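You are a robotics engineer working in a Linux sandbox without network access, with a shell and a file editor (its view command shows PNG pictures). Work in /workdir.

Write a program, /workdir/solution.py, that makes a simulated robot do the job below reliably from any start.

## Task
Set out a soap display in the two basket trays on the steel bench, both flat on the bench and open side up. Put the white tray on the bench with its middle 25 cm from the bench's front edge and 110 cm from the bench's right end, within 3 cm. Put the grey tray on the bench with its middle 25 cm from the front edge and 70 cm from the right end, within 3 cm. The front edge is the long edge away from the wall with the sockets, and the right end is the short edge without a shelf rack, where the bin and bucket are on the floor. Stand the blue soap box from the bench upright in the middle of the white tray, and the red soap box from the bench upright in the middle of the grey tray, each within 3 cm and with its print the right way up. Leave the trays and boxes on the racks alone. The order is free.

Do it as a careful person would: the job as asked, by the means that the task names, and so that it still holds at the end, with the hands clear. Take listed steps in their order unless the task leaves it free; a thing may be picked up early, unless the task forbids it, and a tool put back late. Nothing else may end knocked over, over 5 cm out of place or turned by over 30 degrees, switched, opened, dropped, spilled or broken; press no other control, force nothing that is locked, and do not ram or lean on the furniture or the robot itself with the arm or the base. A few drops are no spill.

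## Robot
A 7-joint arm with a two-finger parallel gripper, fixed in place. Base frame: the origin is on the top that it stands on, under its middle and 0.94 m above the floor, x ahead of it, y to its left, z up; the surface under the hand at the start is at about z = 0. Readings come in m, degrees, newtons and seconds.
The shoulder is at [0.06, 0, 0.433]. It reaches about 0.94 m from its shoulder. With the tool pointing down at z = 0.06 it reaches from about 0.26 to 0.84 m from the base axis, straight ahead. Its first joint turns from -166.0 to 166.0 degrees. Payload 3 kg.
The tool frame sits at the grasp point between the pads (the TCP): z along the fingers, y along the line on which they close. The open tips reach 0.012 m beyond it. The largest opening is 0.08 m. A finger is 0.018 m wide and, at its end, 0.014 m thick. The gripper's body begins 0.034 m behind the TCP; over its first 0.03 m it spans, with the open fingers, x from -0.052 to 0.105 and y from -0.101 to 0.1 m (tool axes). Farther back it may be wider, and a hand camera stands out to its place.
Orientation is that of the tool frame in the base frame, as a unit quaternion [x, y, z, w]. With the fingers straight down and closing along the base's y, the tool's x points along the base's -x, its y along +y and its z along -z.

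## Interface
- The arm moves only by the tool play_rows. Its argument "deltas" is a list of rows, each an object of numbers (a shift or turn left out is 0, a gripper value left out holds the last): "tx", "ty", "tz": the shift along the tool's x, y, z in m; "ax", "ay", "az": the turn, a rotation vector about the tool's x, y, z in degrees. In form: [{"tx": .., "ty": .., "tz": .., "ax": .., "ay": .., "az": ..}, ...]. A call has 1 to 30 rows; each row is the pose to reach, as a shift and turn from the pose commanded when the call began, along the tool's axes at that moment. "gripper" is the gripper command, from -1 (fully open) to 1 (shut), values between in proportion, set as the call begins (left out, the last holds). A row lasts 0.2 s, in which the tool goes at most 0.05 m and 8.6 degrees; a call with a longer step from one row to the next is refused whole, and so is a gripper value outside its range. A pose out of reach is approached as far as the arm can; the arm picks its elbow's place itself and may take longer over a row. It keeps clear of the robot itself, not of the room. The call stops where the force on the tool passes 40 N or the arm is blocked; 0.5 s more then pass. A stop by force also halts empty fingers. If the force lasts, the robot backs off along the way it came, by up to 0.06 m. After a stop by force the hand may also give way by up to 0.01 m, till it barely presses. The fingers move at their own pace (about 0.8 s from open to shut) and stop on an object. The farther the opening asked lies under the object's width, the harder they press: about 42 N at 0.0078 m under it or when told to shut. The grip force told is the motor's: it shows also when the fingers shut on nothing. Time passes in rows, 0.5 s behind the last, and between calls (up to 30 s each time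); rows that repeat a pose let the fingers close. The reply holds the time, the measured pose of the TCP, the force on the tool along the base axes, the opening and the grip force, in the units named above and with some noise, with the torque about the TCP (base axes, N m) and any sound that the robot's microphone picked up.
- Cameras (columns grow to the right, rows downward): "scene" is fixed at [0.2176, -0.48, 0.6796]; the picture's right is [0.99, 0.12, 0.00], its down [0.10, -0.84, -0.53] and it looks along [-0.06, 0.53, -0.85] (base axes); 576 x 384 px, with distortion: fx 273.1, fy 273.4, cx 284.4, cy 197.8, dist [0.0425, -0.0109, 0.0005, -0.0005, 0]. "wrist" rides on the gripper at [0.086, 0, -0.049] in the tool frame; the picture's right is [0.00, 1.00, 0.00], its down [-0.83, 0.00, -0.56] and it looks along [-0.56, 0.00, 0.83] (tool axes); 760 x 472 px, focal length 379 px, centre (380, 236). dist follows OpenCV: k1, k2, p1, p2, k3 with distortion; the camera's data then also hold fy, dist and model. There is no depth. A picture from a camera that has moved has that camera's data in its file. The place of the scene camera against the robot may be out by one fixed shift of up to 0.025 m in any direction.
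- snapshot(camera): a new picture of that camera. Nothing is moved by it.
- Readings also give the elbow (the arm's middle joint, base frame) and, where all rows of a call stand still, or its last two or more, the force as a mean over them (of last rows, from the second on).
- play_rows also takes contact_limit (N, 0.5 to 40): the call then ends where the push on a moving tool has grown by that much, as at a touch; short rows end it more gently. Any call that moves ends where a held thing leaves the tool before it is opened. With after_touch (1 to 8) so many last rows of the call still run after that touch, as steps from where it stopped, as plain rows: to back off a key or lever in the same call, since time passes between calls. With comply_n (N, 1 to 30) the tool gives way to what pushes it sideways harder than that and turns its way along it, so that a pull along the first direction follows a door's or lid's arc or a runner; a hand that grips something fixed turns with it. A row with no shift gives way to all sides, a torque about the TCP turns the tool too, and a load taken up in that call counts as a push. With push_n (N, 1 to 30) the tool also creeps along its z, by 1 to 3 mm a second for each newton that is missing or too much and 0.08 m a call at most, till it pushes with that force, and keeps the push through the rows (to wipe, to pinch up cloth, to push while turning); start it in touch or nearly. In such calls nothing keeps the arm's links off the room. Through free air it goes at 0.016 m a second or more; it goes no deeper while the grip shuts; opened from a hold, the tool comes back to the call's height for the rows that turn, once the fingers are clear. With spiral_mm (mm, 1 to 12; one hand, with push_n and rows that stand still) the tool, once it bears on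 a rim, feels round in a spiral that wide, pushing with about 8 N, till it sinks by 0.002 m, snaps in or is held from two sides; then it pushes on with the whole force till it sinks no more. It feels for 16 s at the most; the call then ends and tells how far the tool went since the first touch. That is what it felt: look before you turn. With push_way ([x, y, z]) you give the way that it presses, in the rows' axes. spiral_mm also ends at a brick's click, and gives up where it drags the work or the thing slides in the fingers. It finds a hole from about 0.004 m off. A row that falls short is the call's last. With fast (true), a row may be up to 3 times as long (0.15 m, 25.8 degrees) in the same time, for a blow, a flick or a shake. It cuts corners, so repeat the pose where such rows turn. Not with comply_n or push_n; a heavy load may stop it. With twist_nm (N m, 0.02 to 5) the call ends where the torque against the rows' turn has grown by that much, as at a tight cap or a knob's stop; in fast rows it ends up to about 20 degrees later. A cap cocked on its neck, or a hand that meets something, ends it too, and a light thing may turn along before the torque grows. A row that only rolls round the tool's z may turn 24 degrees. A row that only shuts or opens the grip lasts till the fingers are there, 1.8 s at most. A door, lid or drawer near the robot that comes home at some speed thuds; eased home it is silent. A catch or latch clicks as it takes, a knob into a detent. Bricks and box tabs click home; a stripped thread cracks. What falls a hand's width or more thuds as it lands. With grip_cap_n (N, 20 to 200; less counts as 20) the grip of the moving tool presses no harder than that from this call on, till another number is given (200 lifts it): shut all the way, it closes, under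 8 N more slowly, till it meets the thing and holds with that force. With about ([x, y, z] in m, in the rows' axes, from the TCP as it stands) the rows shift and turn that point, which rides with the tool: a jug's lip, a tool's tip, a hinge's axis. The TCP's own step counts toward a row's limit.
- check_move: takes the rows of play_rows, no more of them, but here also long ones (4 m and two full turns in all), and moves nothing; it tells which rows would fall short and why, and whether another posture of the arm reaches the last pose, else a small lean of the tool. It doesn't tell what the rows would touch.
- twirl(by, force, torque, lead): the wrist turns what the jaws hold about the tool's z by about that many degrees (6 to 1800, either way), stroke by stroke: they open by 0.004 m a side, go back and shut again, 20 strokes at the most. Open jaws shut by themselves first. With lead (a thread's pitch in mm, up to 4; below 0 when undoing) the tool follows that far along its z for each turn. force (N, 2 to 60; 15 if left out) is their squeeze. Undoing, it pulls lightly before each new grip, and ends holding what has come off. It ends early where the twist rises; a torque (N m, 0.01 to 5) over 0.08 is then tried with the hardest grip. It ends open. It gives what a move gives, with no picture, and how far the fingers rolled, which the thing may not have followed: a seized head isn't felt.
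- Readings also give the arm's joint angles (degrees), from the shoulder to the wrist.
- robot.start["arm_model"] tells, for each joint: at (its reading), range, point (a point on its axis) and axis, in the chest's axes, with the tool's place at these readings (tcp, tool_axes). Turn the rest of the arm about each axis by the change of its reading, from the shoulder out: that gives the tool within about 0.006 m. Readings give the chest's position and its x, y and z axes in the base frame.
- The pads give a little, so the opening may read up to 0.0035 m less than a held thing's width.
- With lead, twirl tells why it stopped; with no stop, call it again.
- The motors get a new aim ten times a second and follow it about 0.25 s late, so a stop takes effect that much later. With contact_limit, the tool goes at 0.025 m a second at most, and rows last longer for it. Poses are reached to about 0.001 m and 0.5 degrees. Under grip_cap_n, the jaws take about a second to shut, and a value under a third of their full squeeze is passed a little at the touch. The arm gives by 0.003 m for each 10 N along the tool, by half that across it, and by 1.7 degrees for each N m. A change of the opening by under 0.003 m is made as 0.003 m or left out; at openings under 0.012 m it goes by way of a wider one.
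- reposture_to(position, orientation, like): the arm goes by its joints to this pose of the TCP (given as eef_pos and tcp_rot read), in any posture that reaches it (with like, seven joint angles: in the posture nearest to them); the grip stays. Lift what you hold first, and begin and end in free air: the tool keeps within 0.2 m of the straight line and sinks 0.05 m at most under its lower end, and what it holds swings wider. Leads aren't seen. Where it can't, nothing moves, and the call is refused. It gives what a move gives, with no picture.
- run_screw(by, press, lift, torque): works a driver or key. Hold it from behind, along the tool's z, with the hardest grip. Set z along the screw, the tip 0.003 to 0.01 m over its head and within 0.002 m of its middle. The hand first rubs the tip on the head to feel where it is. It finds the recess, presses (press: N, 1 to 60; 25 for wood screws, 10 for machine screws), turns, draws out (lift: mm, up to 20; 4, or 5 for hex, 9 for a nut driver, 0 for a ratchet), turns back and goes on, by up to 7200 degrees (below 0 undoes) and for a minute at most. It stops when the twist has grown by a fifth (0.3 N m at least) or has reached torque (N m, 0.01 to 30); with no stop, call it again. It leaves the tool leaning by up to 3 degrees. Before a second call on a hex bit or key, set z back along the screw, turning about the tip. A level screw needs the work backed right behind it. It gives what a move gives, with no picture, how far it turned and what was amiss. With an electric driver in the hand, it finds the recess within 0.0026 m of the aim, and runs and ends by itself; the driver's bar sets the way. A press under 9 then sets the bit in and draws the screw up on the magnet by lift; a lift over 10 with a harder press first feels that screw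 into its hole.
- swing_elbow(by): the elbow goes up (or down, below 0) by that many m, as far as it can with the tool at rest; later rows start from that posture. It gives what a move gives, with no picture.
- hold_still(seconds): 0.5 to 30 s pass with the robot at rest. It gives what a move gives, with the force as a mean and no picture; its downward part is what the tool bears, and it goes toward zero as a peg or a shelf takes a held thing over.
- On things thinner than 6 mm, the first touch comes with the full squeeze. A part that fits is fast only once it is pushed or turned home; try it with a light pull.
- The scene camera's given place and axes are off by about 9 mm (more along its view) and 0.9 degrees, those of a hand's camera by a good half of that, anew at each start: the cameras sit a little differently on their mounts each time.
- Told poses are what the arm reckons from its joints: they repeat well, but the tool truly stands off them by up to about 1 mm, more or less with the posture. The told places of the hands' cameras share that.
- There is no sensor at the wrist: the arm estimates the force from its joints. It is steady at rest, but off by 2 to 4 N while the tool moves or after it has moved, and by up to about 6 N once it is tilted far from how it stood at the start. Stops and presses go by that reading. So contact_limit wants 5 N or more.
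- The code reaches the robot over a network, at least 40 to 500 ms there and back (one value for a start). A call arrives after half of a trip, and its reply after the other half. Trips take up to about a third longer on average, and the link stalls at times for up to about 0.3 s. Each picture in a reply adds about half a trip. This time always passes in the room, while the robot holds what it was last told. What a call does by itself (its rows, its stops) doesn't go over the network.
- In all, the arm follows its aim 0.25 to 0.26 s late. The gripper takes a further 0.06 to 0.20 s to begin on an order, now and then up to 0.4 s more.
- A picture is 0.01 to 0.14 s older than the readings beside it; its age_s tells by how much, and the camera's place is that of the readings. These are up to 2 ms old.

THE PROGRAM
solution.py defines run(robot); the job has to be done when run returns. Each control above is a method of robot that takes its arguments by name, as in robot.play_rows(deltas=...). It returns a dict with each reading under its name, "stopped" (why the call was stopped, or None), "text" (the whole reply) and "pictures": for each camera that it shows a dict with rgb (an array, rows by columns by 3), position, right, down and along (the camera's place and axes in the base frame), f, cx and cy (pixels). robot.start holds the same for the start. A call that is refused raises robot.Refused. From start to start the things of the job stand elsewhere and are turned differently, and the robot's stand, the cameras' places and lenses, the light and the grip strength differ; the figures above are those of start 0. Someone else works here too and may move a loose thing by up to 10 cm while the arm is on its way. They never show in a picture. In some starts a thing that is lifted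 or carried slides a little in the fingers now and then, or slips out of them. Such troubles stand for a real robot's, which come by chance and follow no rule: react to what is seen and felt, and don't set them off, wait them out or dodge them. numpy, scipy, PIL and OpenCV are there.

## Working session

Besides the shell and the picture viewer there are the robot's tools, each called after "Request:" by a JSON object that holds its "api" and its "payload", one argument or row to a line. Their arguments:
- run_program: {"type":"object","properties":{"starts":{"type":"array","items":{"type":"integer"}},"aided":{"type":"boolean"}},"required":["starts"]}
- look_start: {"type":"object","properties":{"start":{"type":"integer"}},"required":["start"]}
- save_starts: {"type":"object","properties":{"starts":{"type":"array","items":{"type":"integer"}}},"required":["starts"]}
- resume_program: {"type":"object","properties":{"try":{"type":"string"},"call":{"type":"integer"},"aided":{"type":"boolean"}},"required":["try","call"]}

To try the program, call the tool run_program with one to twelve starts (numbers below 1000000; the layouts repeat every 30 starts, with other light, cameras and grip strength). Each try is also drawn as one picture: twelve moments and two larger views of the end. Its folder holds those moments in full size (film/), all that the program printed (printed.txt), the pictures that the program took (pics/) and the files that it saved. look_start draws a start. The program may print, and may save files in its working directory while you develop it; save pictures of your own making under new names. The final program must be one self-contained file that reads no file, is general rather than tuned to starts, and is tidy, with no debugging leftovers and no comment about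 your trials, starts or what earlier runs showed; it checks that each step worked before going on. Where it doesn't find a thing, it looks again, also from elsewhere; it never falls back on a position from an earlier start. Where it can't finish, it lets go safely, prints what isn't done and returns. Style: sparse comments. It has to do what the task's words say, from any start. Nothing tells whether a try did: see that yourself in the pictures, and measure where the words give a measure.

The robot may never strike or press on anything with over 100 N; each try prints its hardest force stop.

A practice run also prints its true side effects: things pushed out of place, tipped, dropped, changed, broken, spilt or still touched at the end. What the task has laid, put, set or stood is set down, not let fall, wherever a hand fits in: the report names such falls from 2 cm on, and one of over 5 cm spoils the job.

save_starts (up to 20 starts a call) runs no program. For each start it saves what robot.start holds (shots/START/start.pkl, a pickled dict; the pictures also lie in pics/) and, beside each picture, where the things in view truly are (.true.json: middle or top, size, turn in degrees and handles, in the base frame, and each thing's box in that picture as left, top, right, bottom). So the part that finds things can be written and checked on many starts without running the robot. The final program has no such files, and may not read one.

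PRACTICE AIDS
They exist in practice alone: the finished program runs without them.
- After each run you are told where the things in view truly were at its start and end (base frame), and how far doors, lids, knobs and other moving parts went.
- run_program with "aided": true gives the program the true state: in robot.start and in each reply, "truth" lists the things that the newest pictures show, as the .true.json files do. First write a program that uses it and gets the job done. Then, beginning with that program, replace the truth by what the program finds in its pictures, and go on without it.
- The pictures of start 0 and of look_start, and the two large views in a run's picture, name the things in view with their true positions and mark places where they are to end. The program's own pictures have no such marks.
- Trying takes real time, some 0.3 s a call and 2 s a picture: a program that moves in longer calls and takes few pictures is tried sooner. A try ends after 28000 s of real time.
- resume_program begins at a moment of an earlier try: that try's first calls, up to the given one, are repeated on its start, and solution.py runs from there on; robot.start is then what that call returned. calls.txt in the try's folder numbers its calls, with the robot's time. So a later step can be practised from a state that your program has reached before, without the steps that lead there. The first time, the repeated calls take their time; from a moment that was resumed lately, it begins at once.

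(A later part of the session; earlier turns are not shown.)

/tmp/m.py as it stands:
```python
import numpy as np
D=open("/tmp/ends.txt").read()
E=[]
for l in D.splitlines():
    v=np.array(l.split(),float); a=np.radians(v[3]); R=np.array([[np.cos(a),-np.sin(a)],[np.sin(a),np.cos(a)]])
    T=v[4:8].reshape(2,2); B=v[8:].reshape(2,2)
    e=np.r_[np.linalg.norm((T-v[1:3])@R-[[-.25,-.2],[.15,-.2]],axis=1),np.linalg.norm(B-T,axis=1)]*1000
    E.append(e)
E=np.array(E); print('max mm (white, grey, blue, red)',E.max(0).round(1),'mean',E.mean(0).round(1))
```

Request:
{"api": "run_program", "payload": {
  "starts": [12000,12093,12186,12279,12372,12465,12558,12651,12744,12837]
}}

```text
start 12000: the program ran to its end; ended at 280 s after 139 calls; force stops 0; side effects: none; picture: runs/042_start12000/film.png
truly, at the start (base frame, m): basket tray middle [0.37, 0.176, 0.038], turned 10.0 degrees; stocking bench top top [0.677, 0.223, 0.0], turned 0.0 degrees; basket tray middle [0.897, 0.073, 0.038], turned -10.0 degrees; soap box middle [0.516, -0.06, 0.038], turned 0.0 degrees; tray top [0.37, 0.176, 0.003], turned 10.0 degrees; soap box middle [0.707, -0.154, 0.038], turned 0.0 degrees; grey tray top [0.897, 0.073, 0.003], turned -10.0 degrees
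truly, at the end (base frame, m): basket tray middle [0.425, 0.022, 0.038], turned 1.0 degrees; stocking bench top top [0.677, 0.223, 0.0], turned 0.0 degrees; basket tray middle [0.826, 0.023, 0.038], turned 1.0 degrees; soap box middle [0.427, 0.021, 0.041], turned 2.0 degrees; tray top [0.425, 0.022, 0.003], turned 1.0 degrees; soap box middle [0.826, 0.025, 0.041], turned 1.0 degrees; grey tray top [0.826, 0.023, 0.003], turned 1.0 degrees
truly, parts that move: kitchen scale tare button slides from 0 (shut) to 2 (open) mm: -0 at the start, -0 to -0 on the way, -0 at the end
Done: both trays are in place, each with its box upright in the middle.

start 12093: the program ran to its end; ended at 322 s after 146 calls; force stops 0; side effects: none; picture: runs/042_start12093/film.png
truly, at the start (base frame, m): basket tray middle [0.353, 0.231, 0.038], turned 10.0 degrees; stocking bench top top [0.627, 0.273, 0.0], turned 0.0 degrees; basket tray middle [0.85, 0.22, 0.038], turned -10.0 degrees; soap box middle [0.428, -0.105, 0.038], turned 0.0 degrees; tray top [0.353, 0.231, 0.003], turned 10.0 degrees; soap box middle [0.681, -0.117, 0.038], turned 0.0 degrees; grey tray top [0.85, 0.22, 0.003], turned -10.0 degrees; top drawer unit drawer middle [0.23, 0.075, -0.187], slid to 0.0 (shut 0.0, open 0.465)
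truly, at the end (base frame, m): basket tray middle [0.372, 0.072, 0.038], turned 1.0 degrees; stocking bench top top [0.627, 0.273, 0.0], turned 0.0 degrees; basket tray middle [0.774, 0.073, 0.038], turned 0.0 degrees; soap box middle [0.373, 0.071, 0.041], turned 1.0 degrees; tray top [0.372, 0.072, 0.003], turned 1.0 degrees; soap box middle [0.773, 0.073, 0.041], turned 0.0 degrees; grey tray top [0.774, 0.073, 0.003], turned 0.0 degrees
truly, parts that move: top drawer unit drawer slides from 0 (shut) to 465 (open) mm: 0 at the start, 0 to 0 on the way, 0 at the end; second drawer unit drawer slides from 0 (shut) to 465 (open) mm: 0 at the start, 0 to 0 on the way, 0 at the end; print key slides from 0 (shut) to 3 (open) mm: -0 at the start, -0 to -0 on the way, -0 at the end; printer switch turns from 8 (shut) to -8 (open) degrees: 8 at the start, 8 to 8 on the way, 8 at the end; printer lid turns from 0 (shut) to 100 (open) degrees: -0 at the start, -0 to -0 on the way, -0 at the end; price checker switch turns from 8 (shut) to -8 (open) degrees: 8 at the start, 8 to 8 on the way, 8 at the end
Done: both trays are in place, each with its box upright in the middle.

start 12186: the program ran to its end; ended at 218 s after 121 calls; force stops 0; side effects: none; picture: runs/042_start12186/film.png
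truly, at the start (base frame, m): basket tray middle [0.725, 0.491, 0.038], turned -125.0 degrees; stocking bench top top [0.634, 0.247, 0.0], turned -135.0 degrees; basket tray middle [0.386, 0.212, 0.038], turned -145.0 degrees; soap box middle [0.457, 0.61, 0.038], turned -135.0 degrees; tray top [0.725, 0.491, 0.003], turned -125.0 degrees; soap box middle [0.257, 0.469, 0.038], turned -135.0 degrees; grey tray top [0.386, 0.212, 0.003], turned -145.0 degrees; price checker switch middle [0.794, 0.094, 0.06], turned to 8.0 degrees (shut 8.0, open -8.0); print key middle [0.667, -0.073, 0.081], slid to -0.0 (shut 0.0, open 0.003); price checker middle [0.926, 0.156, 0.095], turned -135.0 degrees; printer switch middle [0.621, -0.119, 0.08], turned to 8.0 degrees (shut 8.0, open -8.0); label printer middle [0.666, -0.115, 0.038], turned -135.0 degrees; printer lid middle [0.716, -0.165, 0.082], turned to -0.0 degrees (shut 0.0, open 100.0)
truly, at the end (base frame, m): basket tray middle [0.67, 0.561, 0.038], turned -137.0 degrees; stocking bench top top [0.634, 0.247, 0.0], turned -135.0 degrees; basket tray middle [0.383, 0.28, 0.038], turned -136.0 degrees; soap box middle [0.67, 0.56, 0.041], turned -137.0 degrees; soap box middle [0.386, 0.278, 0.041], turned -136.0 degrees
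truly, parts that move: price checker switch turns from 8 (shut) to -8 (open) degrees: 8 at the start, 8 to 8 on the way, 8 at the end; print key slides from 0 (shut) to 3 (open) mm: -0 at the start, -0 to -0 on the way, -0 at the end; printer switch turns from 8 (shut) to -8 (open) degrees: 8 at the start, 8 to 8 on the way, 8 at the end; printer lid turns from 0 (shut) to 100 (open) degrees: -0 at the start, -0 to -0 on the way, -0 at the end
Done: both trays are in place, each with its box upright in the middle.

start 12279: the program ran to its end; ended at 234 s after 121 calls; force stops 0; side effects: none; picture: runs/042_start12279/film.png
truly, at the start (base frame, m): basket tray middle [0.382, 0.193, 0.038], turned 10.0 degrees; stocking bench top top [0.677, 0.223, 0.0], turned 0.0 degrees; basket tray middle [0.906, 0.061, 0.038], turned -10.0 degrees; soap box middle [0.489, -0.072, 0.038], turned 0.0 degrees; tray top [0.382, 0.193, 0.003], turned 10.0 degrees; soap box middle [0.749, -0.174, 0.038], turned 0.0 degrees; grey tray top [0.906, 0.061, 0.003], turned -10.0 degrees; price checker switch middle [0.672, 0.445, 0.06], turned to 8.0 degrees (shut 8.0, open -8.0); price checker middle [0.535, 0.495, 0.095], turned 0.0 degrees; price checker cord middle [0.707, 0.634, 0.017]; label printer middle [0.91, 0.503, 0.038], turned 0.0 degrees; printer lid middle [0.91, 0.573, 0.082], turned to -0.0 degrees (shut 0.0, open 100.0)
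truly, at the end (base frame, m): basket tray middle [0.421, 0.023, 0.038], turned 1.0 degrees; stocking bench top top [0.677, 0.223, 0.0], turned 0.0 degrees; basket tray middle [0.825, 0.023, 0.038], turned 0.0 degrees; soap box middle [0.424, 0.021, 0.041], turned 1.0 degrees; tray top [0.421, 0.023, 0.003], turned 1.0 degrees; soap box middle [0.825, 0.025, 0.041], turned 0.0 degrees; grey tray top [0.825, 0.023, 0.003], turned 0.0 degrees
truly, parts that move: price checker switch turns from 8 (shut) to -8 (open) degrees: 8 at the start, 8 to 8 on the way, 8 at the end; printer lid turns from 0 (shut) to 100 (open) degrees: -0 at the start, -0 to -0 on the way, -0 at the end; top drawer unit drawer slides from 0 (shut) to 465 (open) mm: 0 at the start, 0 to 0 on the way, 0 at the end; second drawer unit drawer slides from 0 (shut) to 465 (open) mm: 0 at the start, 0 to 0 on the way, 0 at the end
Done: both trays are in place, each with its box upright in the middle.

start 12372: the program ran to its end; ended at 218 s after 121 calls; force stops 0; side effects: none; picture: runs/042_start12372/film.png
truly, at the start (base frame, m): basket tray middle [0.78, 0.475, 0.038], turned -125.0 degrees; stocking bench top top [0.669, 0.212, 0.0], turned -135.0 degrees; basket tray middle [0.444, 0.122, 0.038], turned -145.0 degrees; soap box middle [0.494, 0.579, 0.038], turned -135.0 degrees; tray top [0.78, 0.475, 0.003], turned -125.0 degrees; soap box middle [0.326, 0.405, 0.038], turned -135.0 degrees; grey tray top [0.444, 0.122, 0.003], turned -145.0 degrees
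truly, at the end (base frame, m): basket tray middle [0.704, 0.524, 0.038], turned -137.0 degrees; stocking bench top top [0.669, 0.212, 0.0], turned -135.0 degrees; basket tray middle [0.422, 0.247, 0.038], turned -136.0 degrees; soap box middle [0.704, 0.522, 0.041], turned -137.0 degrees; soap box middle [0.424, 0.244, 0.041], turned -136.0 degrees
truly, parts that move: print key slides from 0 (shut) to 3 (open) mm: -0 at the start, -0 to -0 on the way, -0 at the end; printer switch turns from 8 (shut) to -8 (open) degrees: 8 at the start, 8 to 8 on the way, 8 at the end; price checker switch turns from 8 (shut) to -8 (open) degrees: 8 at the start, 8 to 8 on the way, 8 at the end; printer lid turns from 0 (shut) to 100 (open) degrees: -0 at the start, -0 to -0 on the way, -0 at the end
Done: both trays are in place, each with its box upright in the middle.

start 12465: the program ran to its end; ended at 260 s after 132 calls; force stops 0; side effects: none; picture: runs/042_start12465/film.png
truly, at the start (base frame, m): basket tray middle [0.363, 0.173, 0.038], turned 10.0 degrees; stocking bench top top [0.677, 0.223, 0.0], turned 0.0 degrees; basket tray middle [0.892, 0.13, 0.038], turned -10.0 degrees; soap box middle [0.534, -0.104, 0.038], turned 0.0 degrees; tray top [0.363, 0.173, 0.003], turned 10.0 degrees; soap box middle [0.784, -0.158, 0.038], turned 0.0 degrees
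truly, at the end (base frame, m): basket tray middle [0.418, 0.025, 0.038], turned 1.0 degrees; stocking bench top top [0.677, 0.223, 0.0], turned 0.0 degrees; basket tray middle [0.822, 0.024, 0.038], turned 1.0 degrees; soap box middle [0.418, 0.025, 0.041], turned 1.0 degrees; tray top [0.418, 0.025, 0.003], turned 1.0 degrees; soap box middle [0.821, 0.024, 0.041], turned 0.0 degrees; grey tray top [0.822, 0.024, 0.003], turned 1.0 degrees
truly, parts that move: kitchen scale tare button slides from 0 (shut) to 2 (open) mm: -0 at the start, -0 to -0 on the way, -0 at the end
Done: both trays are in place, each with its box upright in the middle.

start 12558: the program ran to its end; ended at 279 s after 121 calls; force stops 0; side effects: none; picture: runs/042_start12558/film.png
truly, at the start (base frame, m): basket tray middle [0.39, -0.092, 0.038], turned -35.0 degrees; stocking bench top top [0.707, -0.25, 0.0], turned -45.0 degrees; basket tray middle [0.769, -0.437, 0.038], turned -55.0 degrees; soap box middle [0.333, -0.357, 0.038], turned -45.0 degrees; tray top [0.39, -0.092, 0.003], turned -35.0 degrees; soap box middle [0.434, -0.566, 0.038], turned -45.0 degrees; grey tray top [0.769, -0.437, 0.003], turned -55.0 degrees
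truly, at the end (base frame, m): basket tray middle [0.384, -0.21, 0.038], turned -44.0 degrees; stocking bench top top [0.707, -0.25, 0.0], turned -45.0 degrees; basket tray middle [0.672, -0.496, 0.038], turned -44.0 degrees; soap box middle [0.386, -0.213, 0.041], turned -43.0 degrees; tray top [0.384, -0.21, 0.003], turned -44.0 degrees; soap box middle [0.673, -0.492, 0.041], turned -44.0 degrees
truly, parts that move: price checker switch turns from 8 (shut) to -8 (open) degrees: 8 at the start, 8 to 8 on the way, 8 at the end; print key slides from 0 (shut) to 3 (open) mm: -0 at the start, -0 to -0 on the way, -0 at the end; printer switch turns from 8 (shut) to -8 (open) degrees: 8 at the start, 8 to 8 on the way, 8 at the end
Done: both trays are in place, each with its box upright in the middle.

start 12651: the program ran to its end; ended at 207 s after 105 calls; force stops 0; side effects: none; picture: runs/042_start12651/film.png
truly, at the start (base frame, m): basket tray middle [0.353, 0.223, 0.038], turned 10.0 degrees; stocking bench top top [0.627, 0.273, 0.0], turned 0.0 degrees; basket tray middle [0.861, 0.113, 0.038], turned -10.0 degrees; soap box middle [0.496, -0.115, 0.038], turned 0.0 degrees; tray top [0.353, 0.223, 0.003], turned 10.0 degrees; soap box middle [0.707, -0.116, 0.038], turned 0.0 degrees; grey tray top [0.861, 0.113, 0.003], turned -10.0 degrees; price checker switch middle [0.622, 0.495, 0.06], turned to 8.0 degrees (shut 8.0, open -8.0)
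truly, at the end (base frame, m): basket tray middle [0.375, 0.074, 0.038], turned 1.0 degrees; stocking bench top top [0.627, 0.273, 0.0], turned 0.0 degrees; basket tray middle [0.785, 0.073, 0.038], turned -2.0 degrees; soap box middle [0.378, 0.073, 0.041], turned 0.0 degrees; tray top [0.375, 0.074, 0.003], turned 1.0 degrees; soap box middle [0.786, 0.075, 0.041], turned -2.0 degrees; grey tray top [0.785, 0.073, 0.003], turned -2.0 degrees
truly, parts that move: price checker switch turns from 8 (shut) to -8 (open) degrees: 8 at the start, 8 to 8 on the way, 8 at the end; top drawer unit drawer slides from 0 (shut) to 465 (open) mm: 0 at the start, 0 to 0 on the way, 0 at the end; second drawer unit drawer slides from 0 (shut) to 465 (open) mm: 0 at the start, 0 to 0 on the way, 0 at the end; print key slides from 0 (shut) to 3 (open) mm: -0 at the start, -0 to -0 on the way, -0 at the end; printer switch turns from 8 (shut) to -8 (open) degrees: 8 at the start, 8 to 8 on the way, 8 at the end
Done: both trays are in place, each with its box upright in the middle.

start 12744: the program ran to its end; ended at 217 s after 117 calls; force stops 0; side effects: none; picture: runs/042_start12744/film.png
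truly, at the start (base frame, m): basket tray middle [0.404, -0.748, 0.038], turned 145.0 degrees; stocking bench top top [0.212, -0.669, 0.0], turned 135.0 degrees; basket tray middle [0.086, -0.469, 0.038], turned 125.0 degrees; soap box middle [0.557, -0.574, 0.038], turned 135.0 degrees; tray top [0.404, -0.748, 0.003], turned 145.0 degrees; soap box middle [0.351, -0.308, 0.038], turned 135.0 degrees; grey tray top [0.086, -0.469, 0.003], turned 125.0 degrees; print key middle [-0.108, -0.702, 0.081], slid to -0.0 (shut 0.0, open 0.003); printer switch middle [-0.154, -0.656, 0.08], turned to 8.0 degrees (shut 8.0, open -8.0); label printer middle [-0.15, -0.702, 0.038], turned 135.0 degrees; printer lid middle [-0.2, -0.752, 0.082], turned to -0.0 degrees (shut 0.0, open 100.0); price checker switch middle [0.059, -0.829, 0.06], turned to 8.0 degrees (shut 8.0, open -8.0); rubber stamp middle [-0.308, -0.47, 0.039], turned 145.0 degrees; label printer plug middle [-0.386, -0.697, 0.11], turned 135.0 degrees
truly, at the end (base frame, m): basket tray middle [0.527, -0.708, 0.038], turned 134.0 degrees; stocking bench top top [0.212, -0.669, 0.0], turned 135.0 degrees; basket tray middle [0.245, -0.423, 0.038], turned 134.0 degrees; soap box middle [0.527, -0.707, 0.041], turned 134.0 degrees; soap box middle [0.246, -0.423, 0.041], turned 134.0 degrees
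truly, parts that move: print key slides from 0 (shut) to 3 (open) mm: -0 at the start, -0 to -0 on the way, -0 at the end; printer switch turns from 8 (shut) to -8 (open) degrees: 8 at the start, 8 to 8 on the way, 8 at the end; printer lid turns from 0 (shut) to 100 (open) degrees: -0 at the start, -0 to -0 on the way, -0 at the end; price checker switch turns from 8 (shut) to -8 (open) degrees: 8 at the start, 8 to 8 on the way, 8 at the end
Done: both trays are in place, each with its box upright in the middle.

start 12837: the program ran to its end; ended at 288 s after 139 calls; force stops 0; side effects: none; picture: runs/042_start12837/film.png
truly, at the start (base frame, m): basket tray middle [0.345, 0.263, 0.038], turned 10.0 degrees; stocking bench top top [0.677, 0.323, 0.0], turned 0.0 degrees; basket tray middle [0.878, 0.206, 0.038], turned -10.0 degrees; soap box middle [0.546, -0.049, 0.038], turned 0.0 degrees; tray top [0.345, 0.263, 0.003], turned 10.0 degrees; soap box middle [0.761, -0.059, 0.038], turned 0.0 degrees; grey tray top [0.878, 0.206, 0.003], turned -10.0 degrees; price checker middle [0.535, 0.595, 0.095], turned 0.0 degrees; price checker switch middle [0.672, 0.545, 0.06], turned to 8.0 degrees (shut 8.0, open -8.0)
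truly, at the end (base frame, m): basket tray middle [0.419, 0.122, 0.038], turned 1.0 degrees; stocking bench top top [0.677, 0.323, 0.0], turned 0.0 degrees; basket tray middle [0.824, 0.123, 0.038], turned 0.0 degrees; soap box middle [0.42, 0.121, 0.041], turned 2.0 degrees; tray top [0.419, 0.122, 0.003], turned 1.0 degrees; soap box middle [0.823, 0.125, 0.041], turned 0.0 degrees; grey tray top [0.824, 0.123, 0.003], turned 0.0 degrees
truly, parts that move: price checker switch turns from 8 (shut) to -8 (open) degrees: 8 at the start, 8 to 8 on the way, 8 at the end; top drawer unit drawer slides from 0 (shut) to 465 (open) mm: 0 at the start, 0 to 0 on the way, 0 at the end; second drawer unit drawer slides from 0 (shut) to 465 (open) mm: 0 at the start, 0 to 0 on the way, 0 at the end
Done: both trays are in place, each with its box upright in the middle.
```

```bash
cd /workdir; cp /tmp/ends.txt /tmp/ends_old.txt; cat > /tmp/ends.txt <<'E'
12000 .677 .223 0 .425 .022 .826 .023 .427 .021 .826 .025
12093 .627 .273 0 .372 .072 .774 .073 .373 .071 .773 .073
12186 .634 .247 -135 .67 .561 .383 .28 .67 .56 .386 .278
12279 .677 .223 0 .421 .023 .825 .023 .424 .021 .825 .025
12372 .669 .212 -135 .704 .524 .422 .247 .704 .522 .424 .244
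12465 .677 .223 0 .418 .025 .822 .024 .418 .025 .821 .024
12558 .707 -.25 -45 .384 -.21 .672 -.496 .386 -.213 .673 -.492
12651 .627 .273 0 .375 .074 .785 .073 .378 .073 .786 .075
12744 .212 -.669 135 .527 -.708 .245 -.423 .527 -.707 .246 -.423
12837 .677 .323 0 .419 .122 .824 .123 .42 .121 .823 .125
E
python3 /tmp/m.py; cat /tmp/move.txt; cat /tmp/steps.py; OMP_NUM_THREADS=1 timeout 550 python3 dev/t11.py move 300 45 | cut -c1-200
```

```text
max mm (white, grey, blue, red) [9.2 8.  3.6 4.1] mean [5.5 3.1 1.9 2.3]
move bad 0 of 90
import glob,cv2,numpy as np,json
ds=sorted(glob.glob('/workdir/runs/03[3-9]_*'),key=lambda d:int(d.split('start')[-1]))
for d in ds:
    C=[l.split()[3][:4] for l in open(d+'/calls.txt')]
    P=sorted(glob.glob(d+'/pics/*_wrist.png'))[1:]
    S=[i for i,c in enumerate(C) if c=='snap']; assert len(S)==len(P)
    out=[]
    for i,p in zip(S,P):
        z=json.load(open(p[:-3]+'json'))['position'][2]
        if z>0.25: continue
        n=0
        while i+1+n<len(C) and C[i+1+n]=='play': n+=1
        im=cv2.imread(p).astype(float)[120:330,300:460]; b,g,r=im[...,0],im[...,1],im[...,2]
        k='R' if np.mean(r>1.6*g+10)>0.2 else 'B' if np.mean((b>2.2*r+10)&(b>1.5*g))>0.2 else 't'
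        out.append(f'{k}{n}')
    print(d.split('start')[-1],' '.join(out))
move bad 0 of 45
```

Request:
{"api": "run_program", "payload": {
  "starts": [15001,15034,15067,15100,15133,15166,15199,15232,15265,15298]
}}

```text
start 15001: the program ran to its end; ended at 224 s after 121 calls; force stops 0; side effects: none; picture: runs/043_start15001/film.png
truly, at the start (base frame, m): basket tray middle [0.78, 0.467, 0.038], turned -125.0 degrees; stocking bench top top [0.669, 0.212, 0.0], turned -135.0 degrees; basket tray middle [0.479, 0.103, 0.038], turned -145.0 degrees; soap box middle [0.518, 0.648, 0.038], turned -135.0 degrees; tray top [0.78, 0.467, 0.003], turned -125.0 degrees; soap box middle [0.355, 0.393, 0.038], turned -135.0 degrees; grey tray top [0.479, 0.103, 0.003], turned -145.0 degrees
truly, at the end (base frame, m): basket tray middle [0.705, 0.527, 0.038], turned -136.0 degrees; stocking bench top top [0.669, 0.212, 0.0], turned -135.0 degrees; basket tray middle [0.421, 0.245, 0.038], turned -136.0 degrees; soap box middle [0.704, 0.527, 0.041], turned -136.0 degrees; tray top [0.705, 0.527, 0.003], turned -136.0 degrees; soap box middle [0.422, 0.245, 0.041], turned -136.0 degrees; grey tray top [0.421, 0.245, 0.003], turned -136.0 degrees
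truly, parts that move: print key slides from 0 (shut) to 3 (open) mm: -0 at the start, -0 to -0 on the way, -0 at the end; printer switch turns from 8 (shut) to -8 (open) degrees: 8 at the start, 8 to 8 on the way, 8 at the end; price checker switch turns from 8 (shut) to -8 (open) degrees: 8 at the start, 8 to 8 on the way, 8 at the end; printer lid turns from 0 (shut) to 100 (open) degrees: -0 at the start, -0 to -0 on the way, -0 at the end
Done: both trays are in place, each with its box upright in the middle.

start 15034: the program ran to its end; ended at 259 s after 132 calls; force stops 0; side effects: none; picture: runs/043_start15034/film.png
truly, at the start (base frame, m): basket tray middle [0.35, 0.22, 0.038], turned 10.0 degrees; stocking bench top top [0.627, 0.273, 0.0], turned 0.0 degrees; basket tray middle [0.859, 0.14, 0.038], turned -10.0 degrees; soap box middle [0.408, -0.053, 0.038], turned 0.0 degrees; tray top [0.35, 0.22, 0.003], turned 10.0 degrees; soap box middle [0.764, -0.124, 0.038], turned 0.0 degrees; grey tray top [0.859, 0.14, 0.003], turned -10.0 degrees
truly, at the end (base frame, m): basket tray middle [0.375, 0.073, 0.038], turned 1.0 degrees; stocking bench top top [0.627, 0.273, 0.0], turned 0.0 degrees; basket tray middle [0.782, 0.074, 0.038], turned -1.0 degrees; soap box middle [0.377, 0.075, 0.041], turned 1.0 degrees; tray top [0.375, 0.073, 0.003], turned 1.0 degrees; soap box middle [0.781, 0.077, 0.041], turned -1.0 degrees; grey tray top [0.782, 0.074, 0.003], turned -1.0 degrees
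truly, parts that move: top drawer unit drawer slides from 0 (shut) to 465 (open) mm: 0 at the start, 0 to 0 on the way, 0 at the end; second drawer unit drawer slides from 0 (shut) to 465 (open) mm: 0 at the start, 0 to 0 on the way, 0 at the end
Done: both trays are in place, each with its box upright in the middle.

start 15067: the program ran to its end; ended at 241 s after 122 calls; force stops 0; side effects: none; picture: runs/043_start15067/film.png
truly, at the start (base frame, m): basket tray middle [0.871, -0.292, 0.038], turned -170.0 degrees; stocking bench top top [0.623, -0.323, 0.0], turned 180.0 degrees; basket tray middle [0.409, -0.208, 0.038], turned 170.0 degrees; soap box middle [0.778, 0.102, 0.038], turned 180.0 degrees; tray top [0.871, -0.292, 0.003], turned -170.0 degrees; soap box middle [0.533, 0.069, 0.038], turned 180.0 degrees; grey tray top [0.409, -0.208, 0.003], turned 170.0 degrees; price checker switch middle [0.628, -0.545, 0.06], turned to 8.0 degrees (shut 8.0, open -8.0)
truly, at the end (base frame, m): basket tray middle [0.87, -0.124, 0.038], turned 178.0 degrees; stocking bench top top [0.623, -0.323, 0.0], turned 180.0 degrees; basket tray middle [0.473, -0.121, 0.038], turned 179.0 degrees; soap box middle [0.868, -0.125, 0.041], turned 178.0 degrees; tray top [0.87, -0.124, 0.003], turned 178.0 degrees; soap box middle [0.469, -0.123, 0.041], turned 179.0 degrees; grey tray top [0.473, -0.121, 0.003], turned 179.0 degrees
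truly, parts that move: price checker switch turns from 8 (shut) to -8 (open) degrees: 8 at the start, 8 to 8 on the way, 8 at the end; printer switch turns from 8 (shut) to -8 (open) degrees: 8 at the start, 8 to 8 on the way, 8 at the end; top drawer unit drawer slides from 0 (shut) to 465 (open) mm: 0 at the start, 0 to 0 on the way, 0 at the end
Done: both trays are in place, each with its box upright in the middle.

start 15100: the program ran to its end; ended at 246 s after 121 calls; force stops 0; side effects: none; picture: runs/043_start15100/film.png
truly, at the start (base frame, m): basket tray middle [0.371, -0.114, 0.038], turned -35.0 degrees; stocking bench top top [0.707, -0.25, 0.0], turned -45.0 degrees; basket tray middle [0.762, -0.461, 0.038], turned -55.0 degrees; soap box middle [0.273, -0.394, 0.038], turned -45.0 degrees; tray top [0.371, -0.114, 0.003], turned -35.0 degrees; soap box middle [0.49, -0.599, 0.038], turned -45.0 degrees; grey tray top [0.762, -0.461, 0.003], turned -55.0 degrees
truly, at the end (base frame, m): basket tray middle [0.384, -0.206, 0.038], turned -43.0 degrees; stocking bench top top [0.707, -0.25, 0.0], turned -45.0 degrees; basket tray middle [0.67, -0.493, 0.038], turned -44.0 degrees; soap box middle [0.386, -0.209, 0.041], turned -43.0 degrees; tray top [0.384, -0.206, 0.003], turned -43.0 degrees; soap box middle [0.672, -0.49, 0.041], turned -44.0 degrees
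truly, parts that move: kitchen scale tare button slides from 0 (shut) to 2 (open) mm: -0 at the start, -0 to -0 on the way, -0 at the end; price checker switch turns from 8 (shut) to -8 (open) degrees: 8 at the start, 8 to 8 on the way, 8 at the end; print key slides from 0 (shut) to 3 (open) mm: -0 at the start, -0 to -0 on the way, -0 at the end; printer switch turns from 8 (shut) to -8 (open) degrees: 8 at the start, 8 to 8 on the way, 8 at the end
Done: both trays are in place, each with its box upright in the middle.

start 15133: the program ran to its end; ended at 244 s after 121 calls; force stops 0; side effects: none; picture: runs/043_start15133/film.png
truly, at the start (base frame, m): basket tray middle [0.423, 0.209, 0.038], turned 10.0 degrees; stocking bench top top [0.677, 0.323, 0.0], turned 0.0 degrees; basket tray middle [0.899, 0.165, 0.038], turned -10.0 degrees; soap box middle [0.449, -0.088, 0.038], turned 0.0 degrees; tray top [0.423, 0.209, 0.003], turned 10.0 degrees; soap box middle [0.763, -0.057, 0.038], turned 0.0 degrees; grey tray top [0.899, 0.165, 0.003], turned -10.0 degrees
truly, at the end (base frame, m): basket tray middle [0.42, 0.121, 0.038], turned 1.0 degrees; stocking bench top top [0.677, 0.323, 0.0], turned 0.0 degrees; basket tray middle [0.824, 0.123, 0.038], turned 0.0 degrees; soap box middle [0.421, 0.118, 0.041], turned 1.0 degrees; tray top [0.42, 0.121, 0.003], turned 1.0 degrees; soap box middle [0.822, 0.123, 0.041], turned 0.0 degrees
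truly, parts that move: kitchen scale tare button slides from 0 (shut) to 2 (open) mm: -0 at the start, -0 to -0 on the way, -0 at the end; price checker switch turns from 8 (shut) to -8 (open) degrees: 8 at the start, 8 to 8 on the way, 8 at the end
Done: both trays are in place, each with its box upright in the middle.

start 15166: the program ran to its end; ended at 310 s after 132 calls; force stops 0; side effects: none; picture: runs/043_start15166/film.png
truly, at the start (base frame, m): basket tray middle [0.374, 0.233, 0.038], turned 10.0 degrees; stocking bench top top [0.627, 0.273, 0.0], turned 0.0 degrees; basket tray middle [0.857, 0.088, 0.038], turned -10.0 degrees; soap box middle [0.446, -0.038, 0.038], turned 0.0 degrees; tray top [0.374, 0.233, 0.003], turned 10.0 degrees; soap box middle [0.673, -0.133, 0.038], turned 0.0 degrees; grey tray top [0.857, 0.088, 0.003], turned -10.0 degrees
truly, at the end (base frame, m): basket tray middle [0.374, 0.073, 0.038], turned 0.0 degrees; stocking bench top top [0.627, 0.273, 0.0], turned 0.0 degrees; basket tray middle [0.783, 0.073, 0.038], turned -2.0 degrees; soap box middle [0.376, 0.071, 0.041], turned 1.0 degrees; soap box middle [0.783, 0.073, 0.041], turned -1.0 degrees
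truly, parts that move: price checker switch turns from 8 (shut) to -8 (open) degrees: 8 at the start, 8 to 8 on the way, 8 at the end; kitchen scale tare button slides from 0 (shut) to 2 (open) mm: -0 at the start, -0 to -0 on the way, -0 at the end; print key slides from 0 (shut) to 3 (open) mm: -0 at the start, -0 to -0 on the way, -0 at the end; printer switch turns from 8 (shut) to -8 (open) degrees: 8 at the start, 8 to 8 on the way, 8 at the end
Done: both trays are in place, each with its box upright in the middle.

start 15199: the program ran to its end; ended at 279 s after 139 calls; force stops 0; side effects: none; picture: runs/043_start15199/film.png
truly, at the start (base frame, m): basket tray middle [0.365, 0.074, 0.038], turned 10.0 degrees; stocking bench top top [0.627, 0.173, 0.0], turned 0.0 degrees; basket tray middle [0.857, 0.124, 0.038], turned -10.0 degrees; soap box middle [0.491, -0.156, 0.038], turned 0.0 degrees; tray top [0.365, 0.074, 0.003], turned 10.0 degrees; soap box middle [0.661, -0.209, 0.038], turned 0.0 degrees; grey tray top [0.857, 0.124, 0.003], turned -10.0 degrees
truly, at the end (base frame, m): basket tray middle [0.372, -0.028, 0.038], turned 1.0 degrees; stocking bench top top [0.627, 0.173, 0.0], turned 0.0 degrees; basket tray middle [0.779, -0.027, 0.038], turned 0.0 degrees; soap box middle [0.376, -0.03, 0.041], turned 1.0 degrees; tray top [0.372, -0.028, 0.003], turned 1.0 degrees; soap box middle [0.778, -0.026, 0.041], turned -1.0 degrees; grey tray top [0.779, -0.027, 0.003], turned 0.0 degrees
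truly, parts that move: top drawer unit drawer slides from 0 (shut) to 465 (open) mm: 0 at the start, 0 to 0 on the way, 0 at the end; second drawer unit drawer slides from 0 (shut) to 465 (open) mm: 0 at the start, 0 to 0 on the way, 0 at the end; print key slides from 0 (shut) to 3 (open) mm: -0 at the start, -0 to -0 on the way, -0 at the end; printer switch turns from 8 (shut) to -8 (open) degrees: 8 at the start, 8 to 8 on the way, 8 at the end; printer lid turns from 0 (shut) to 100 (open) degrees: -0 at the start, -0 to -0 on the way, -0 at the end; price checker switch turns from 8 (shut) to -8 (open) degrees: 8 at the start, 8 to 8 on the way, 8 at the end
Done: both trays are in place, each with its box upright in the middle.

start 15232: the program ran to its end; ended at 243 s after 121 calls; force stops 0; side effects: none; picture: runs/043_start15232/film.png
truly, at the start (base frame, m): basket tray middle [0.367, 0.231, 0.038], turned 10.0 degrees; stocking bench top top [0.677, 0.323, 0.0], turned 0.0 degrees; basket tray middle [0.848, 0.247, 0.038], turned -10.0 degrees; soap box middle [0.41, -0.012, 0.038], turned 0.0 degrees; tray top [0.367, 0.231, 0.003], turned 10.0 degrees; soap box middle [0.731, -0.098, 0.038], turned 0.0 degrees; grey tray top [0.848, 0.247, 0.003], turned -10.0 degrees
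truly, at the end (base frame, m): basket tray middle [0.418, 0.123, 0.038], turned 1.0 degrees; stocking bench top top [0.677, 0.323, 0.0], turned 0.0 degrees; basket tray middle [0.824, 0.124, 0.038], turned 1.0 degrees; soap box middle [0.42, 0.122, 0.041], turned 1.0 degrees; tray top [0.418, 0.123, 0.003], turned 1.0 degrees; soap box middle [0.822, 0.127, 0.041], turned 1.0 degrees; grey tray top [0.824, 0.124, 0.003], turned 1.0 degrees
truly, parts that move: top drawer unit drawer slides from 0 (shut) to 465 (open) mm: 0 at the start, 0 to 0 on the way, 0 at the end; second drawer unit drawer slides from 0 (shut) to 465 (open) mm: 0 at the start, 0 to 0 on the way, 0 at the end
Done: both trays are in place, each with its box upright in the middle.

start 15265: the program ran to its end; ended at 232 s after 121 calls; force stops 0; side effects: none; picture: runs/043_start15265/film.png
truly, at the start (base frame, m): basket tray middle [0.338, 0.159, 0.038], turned 10.0 degrees; stocking bench top top [0.677, 0.323, 0.0], turned 0.0 degrees; basket tray middle [0.858, 0.265, 0.038], turned -10.0 degrees; soap box middle [0.444, -0.062, 0.038], turned 0.0 degrees; tray top [0.338, 0.159, 0.003], turned 10.0 degrees; soap box middle [0.776, -0.101, 0.038], turned 0.0 degrees; grey tray top [0.858, 0.265, 0.003], turned -10.0 degrees; price checker middle [0.535, 0.595, 0.095], turned 0.0 degrees; kitchen scale middle [0.175, 0.645, 0.009], turned 0.0 degrees
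truly, at the end (base frame, m): basket tray middle [0.421, 0.123, 0.038], turned 1.0 degrees; stocking bench top top [0.677, 0.323, 0.0], turned 0.0 degrees; basket tray middle [0.826, 0.122, 0.038], turned 0.0 degrees; soap box middle [0.422, 0.122, 0.041], turned 1.0 degrees; tray top [0.421, 0.122, 0.003], turned 1.0 degrees; soap box middle [0.824, 0.122, 0.041], turned 0.0 degrees; grey tray top [0.826, 0.122, 0.003], turned 0.0 degrees
truly, parts that move: top drawer unit drawer slides from 0 (shut) to 465 (open) mm: 0 at the start, 0 to 0 on the way, 0 at the end; second drawer unit drawer slides from 0 (shut) to 465 (open) mm: 0 at the start, 0 to 0 on the way, 0 at the end; price checker switch turns from 8 (shut) to -8 (open) degrees: 8 at the start, 8 to 8 on the way, 8 at the end; print key slides from 0 (shut) to 3 (open) mm: -0 at the start, -0 to -0 on the way, -0 at the end
Done: both trays are in place, each with its box upright in the middle.

start 15298: the program ran to its end; ended at 231 s after 121 calls; force stops 0; side effects: none; picture: runs/043_start15298/film.png
truly, at the start (base frame, m): basket tray middle [0.394, 0.147, 0.038], turned 10.0 degrees; stocking bench top top [0.627, 0.273, 0.0], turned 0.0 degrees; basket tray middle [0.858, 0.137, 0.038], turned -10.0 degrees; soap box middle [0.491, -0.136, 0.038], turned 0.0 degrees; tray top [0.394, 0.147, 0.003], turned 10.0 degrees; soap box middle [0.723, -0.11, 0.038], turned 0.0 degrees; grey tray top [0.858, 0.137, 0.003], turned -10.0 degrees; price checker middle [0.485, 0.545, 0.095], turned 0.0 degrees
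truly, at the end (base frame, m): basket tray middle [0.375, 0.074, 0.038], turned 1.0 degrees; stocking bench top top [0.627, 0.273, 0.0], turned 0.0 degrees; basket tray middle [0.782, 0.075, 0.038], turned -1.0 degrees; soap box middle [0.378, 0.075, 0.041], turned 1.0 degrees; tray top [0.375, 0.074, 0.003], turned 1.0 degrees; soap box middle [0.782, 0.079, 0.041], turned 0.0 degrees; grey tray top [0.782, 0.075, 0.003], turned -1.0 degrees
truly, parts that move: top drawer unit drawer slides from 0 (shut) to 465 (open) mm: 0 at the start, 0 to 0 on the way, 0 at the end; second drawer unit drawer slides from 0 (shut) to 465 (open) mm: 0 at the start, 0 to 0 on the way, 0 at the end; print key slides from 0 (shut) to 3 (open) mm: -0 at the start, -0 to -0 on the way, -0 at the end; printer switch turns from 8 (shut) to -8 (open) degrees: 8 at the start, 8 to 8 on the way, 8 at the end
Done: both trays are in place, each with its box upright in the middle.
```

```bash
cd /workdir; cat >> /tmp/ends.txt <<'E'
15001 .669 .212 -135 .705 .527 .421 .245 .704 .527 .422 .245
15034 .627 .273 0 .375 .073 .782 .074 .377 .075 .781 .077
15067 .623 -.323 180 .87 -.124 .473 -.121 .868 -.125 .469 -.123
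15100 .707 -.25 -45 .384 -.206 .67 -.493 .386 -.209 .672 -.49
15133 .677 .323 0 .42 .121 .824 .123 .421 .118 .822 .123
15166 .627 .273 0 .374 .073 .783 .073 .376 .071 .783 .073
15199 .627 .173 0 .372 -.028 .779 -.027 .376 -.03 .778 -.026
15232 .677 .323 0 .418 .123 .824 .124 .42 .122 .822 .127
15265 .677 .323 0 .421 .123 .826 .122 .422 .122 .824 .122
15298 .627 .273 0 .375 .074 .782 .075 .378 .075 .782 .079
E
python3 /tmp/m.py; sed -i 's/03\[3-9\]/04[2-9]/' /tmp/steps.py; python3 /tmp/steps.py
```

```text
max mm (white, grey, blue, red) [9.9 8.  4.5 4.5] mean [5.3 3.3 2.3 2.4]
12000 B8 t7 R9 R7 t7 t7
12093 B8 t7 R6 R8 t7 t7
12186 R8 t7 B8 t7 t7
12279 B8 t7 R8 t7 t7
12372 R8 t7 B8 t7 t7
12465 B8 t7 R1 R8 t7 t7
12558 B8 t7 R8 t7 t7
12651 B8 R9 t7 t7
12744 R8 t1 B8 t7 t7
12837 B9 B7 t7 R8 t7 t7
15001 R8 t7 B8 t7 t7
15034 B1 B8 t7 R8 t7 t7
15067 R8 t7 B8 t7 t7
15100 B8 t7 R8 t7 t7
15133 B8 t7 R8 t7 t7
15166 t1 B8 t7 R8 t7 t7
15199 B8 t7 R8 t7 t7
15232 B8 t7 R8 t7 t7
15265 B8 t7 R8 t7 t7
15298 B8 t7 R8 t7 t7
```

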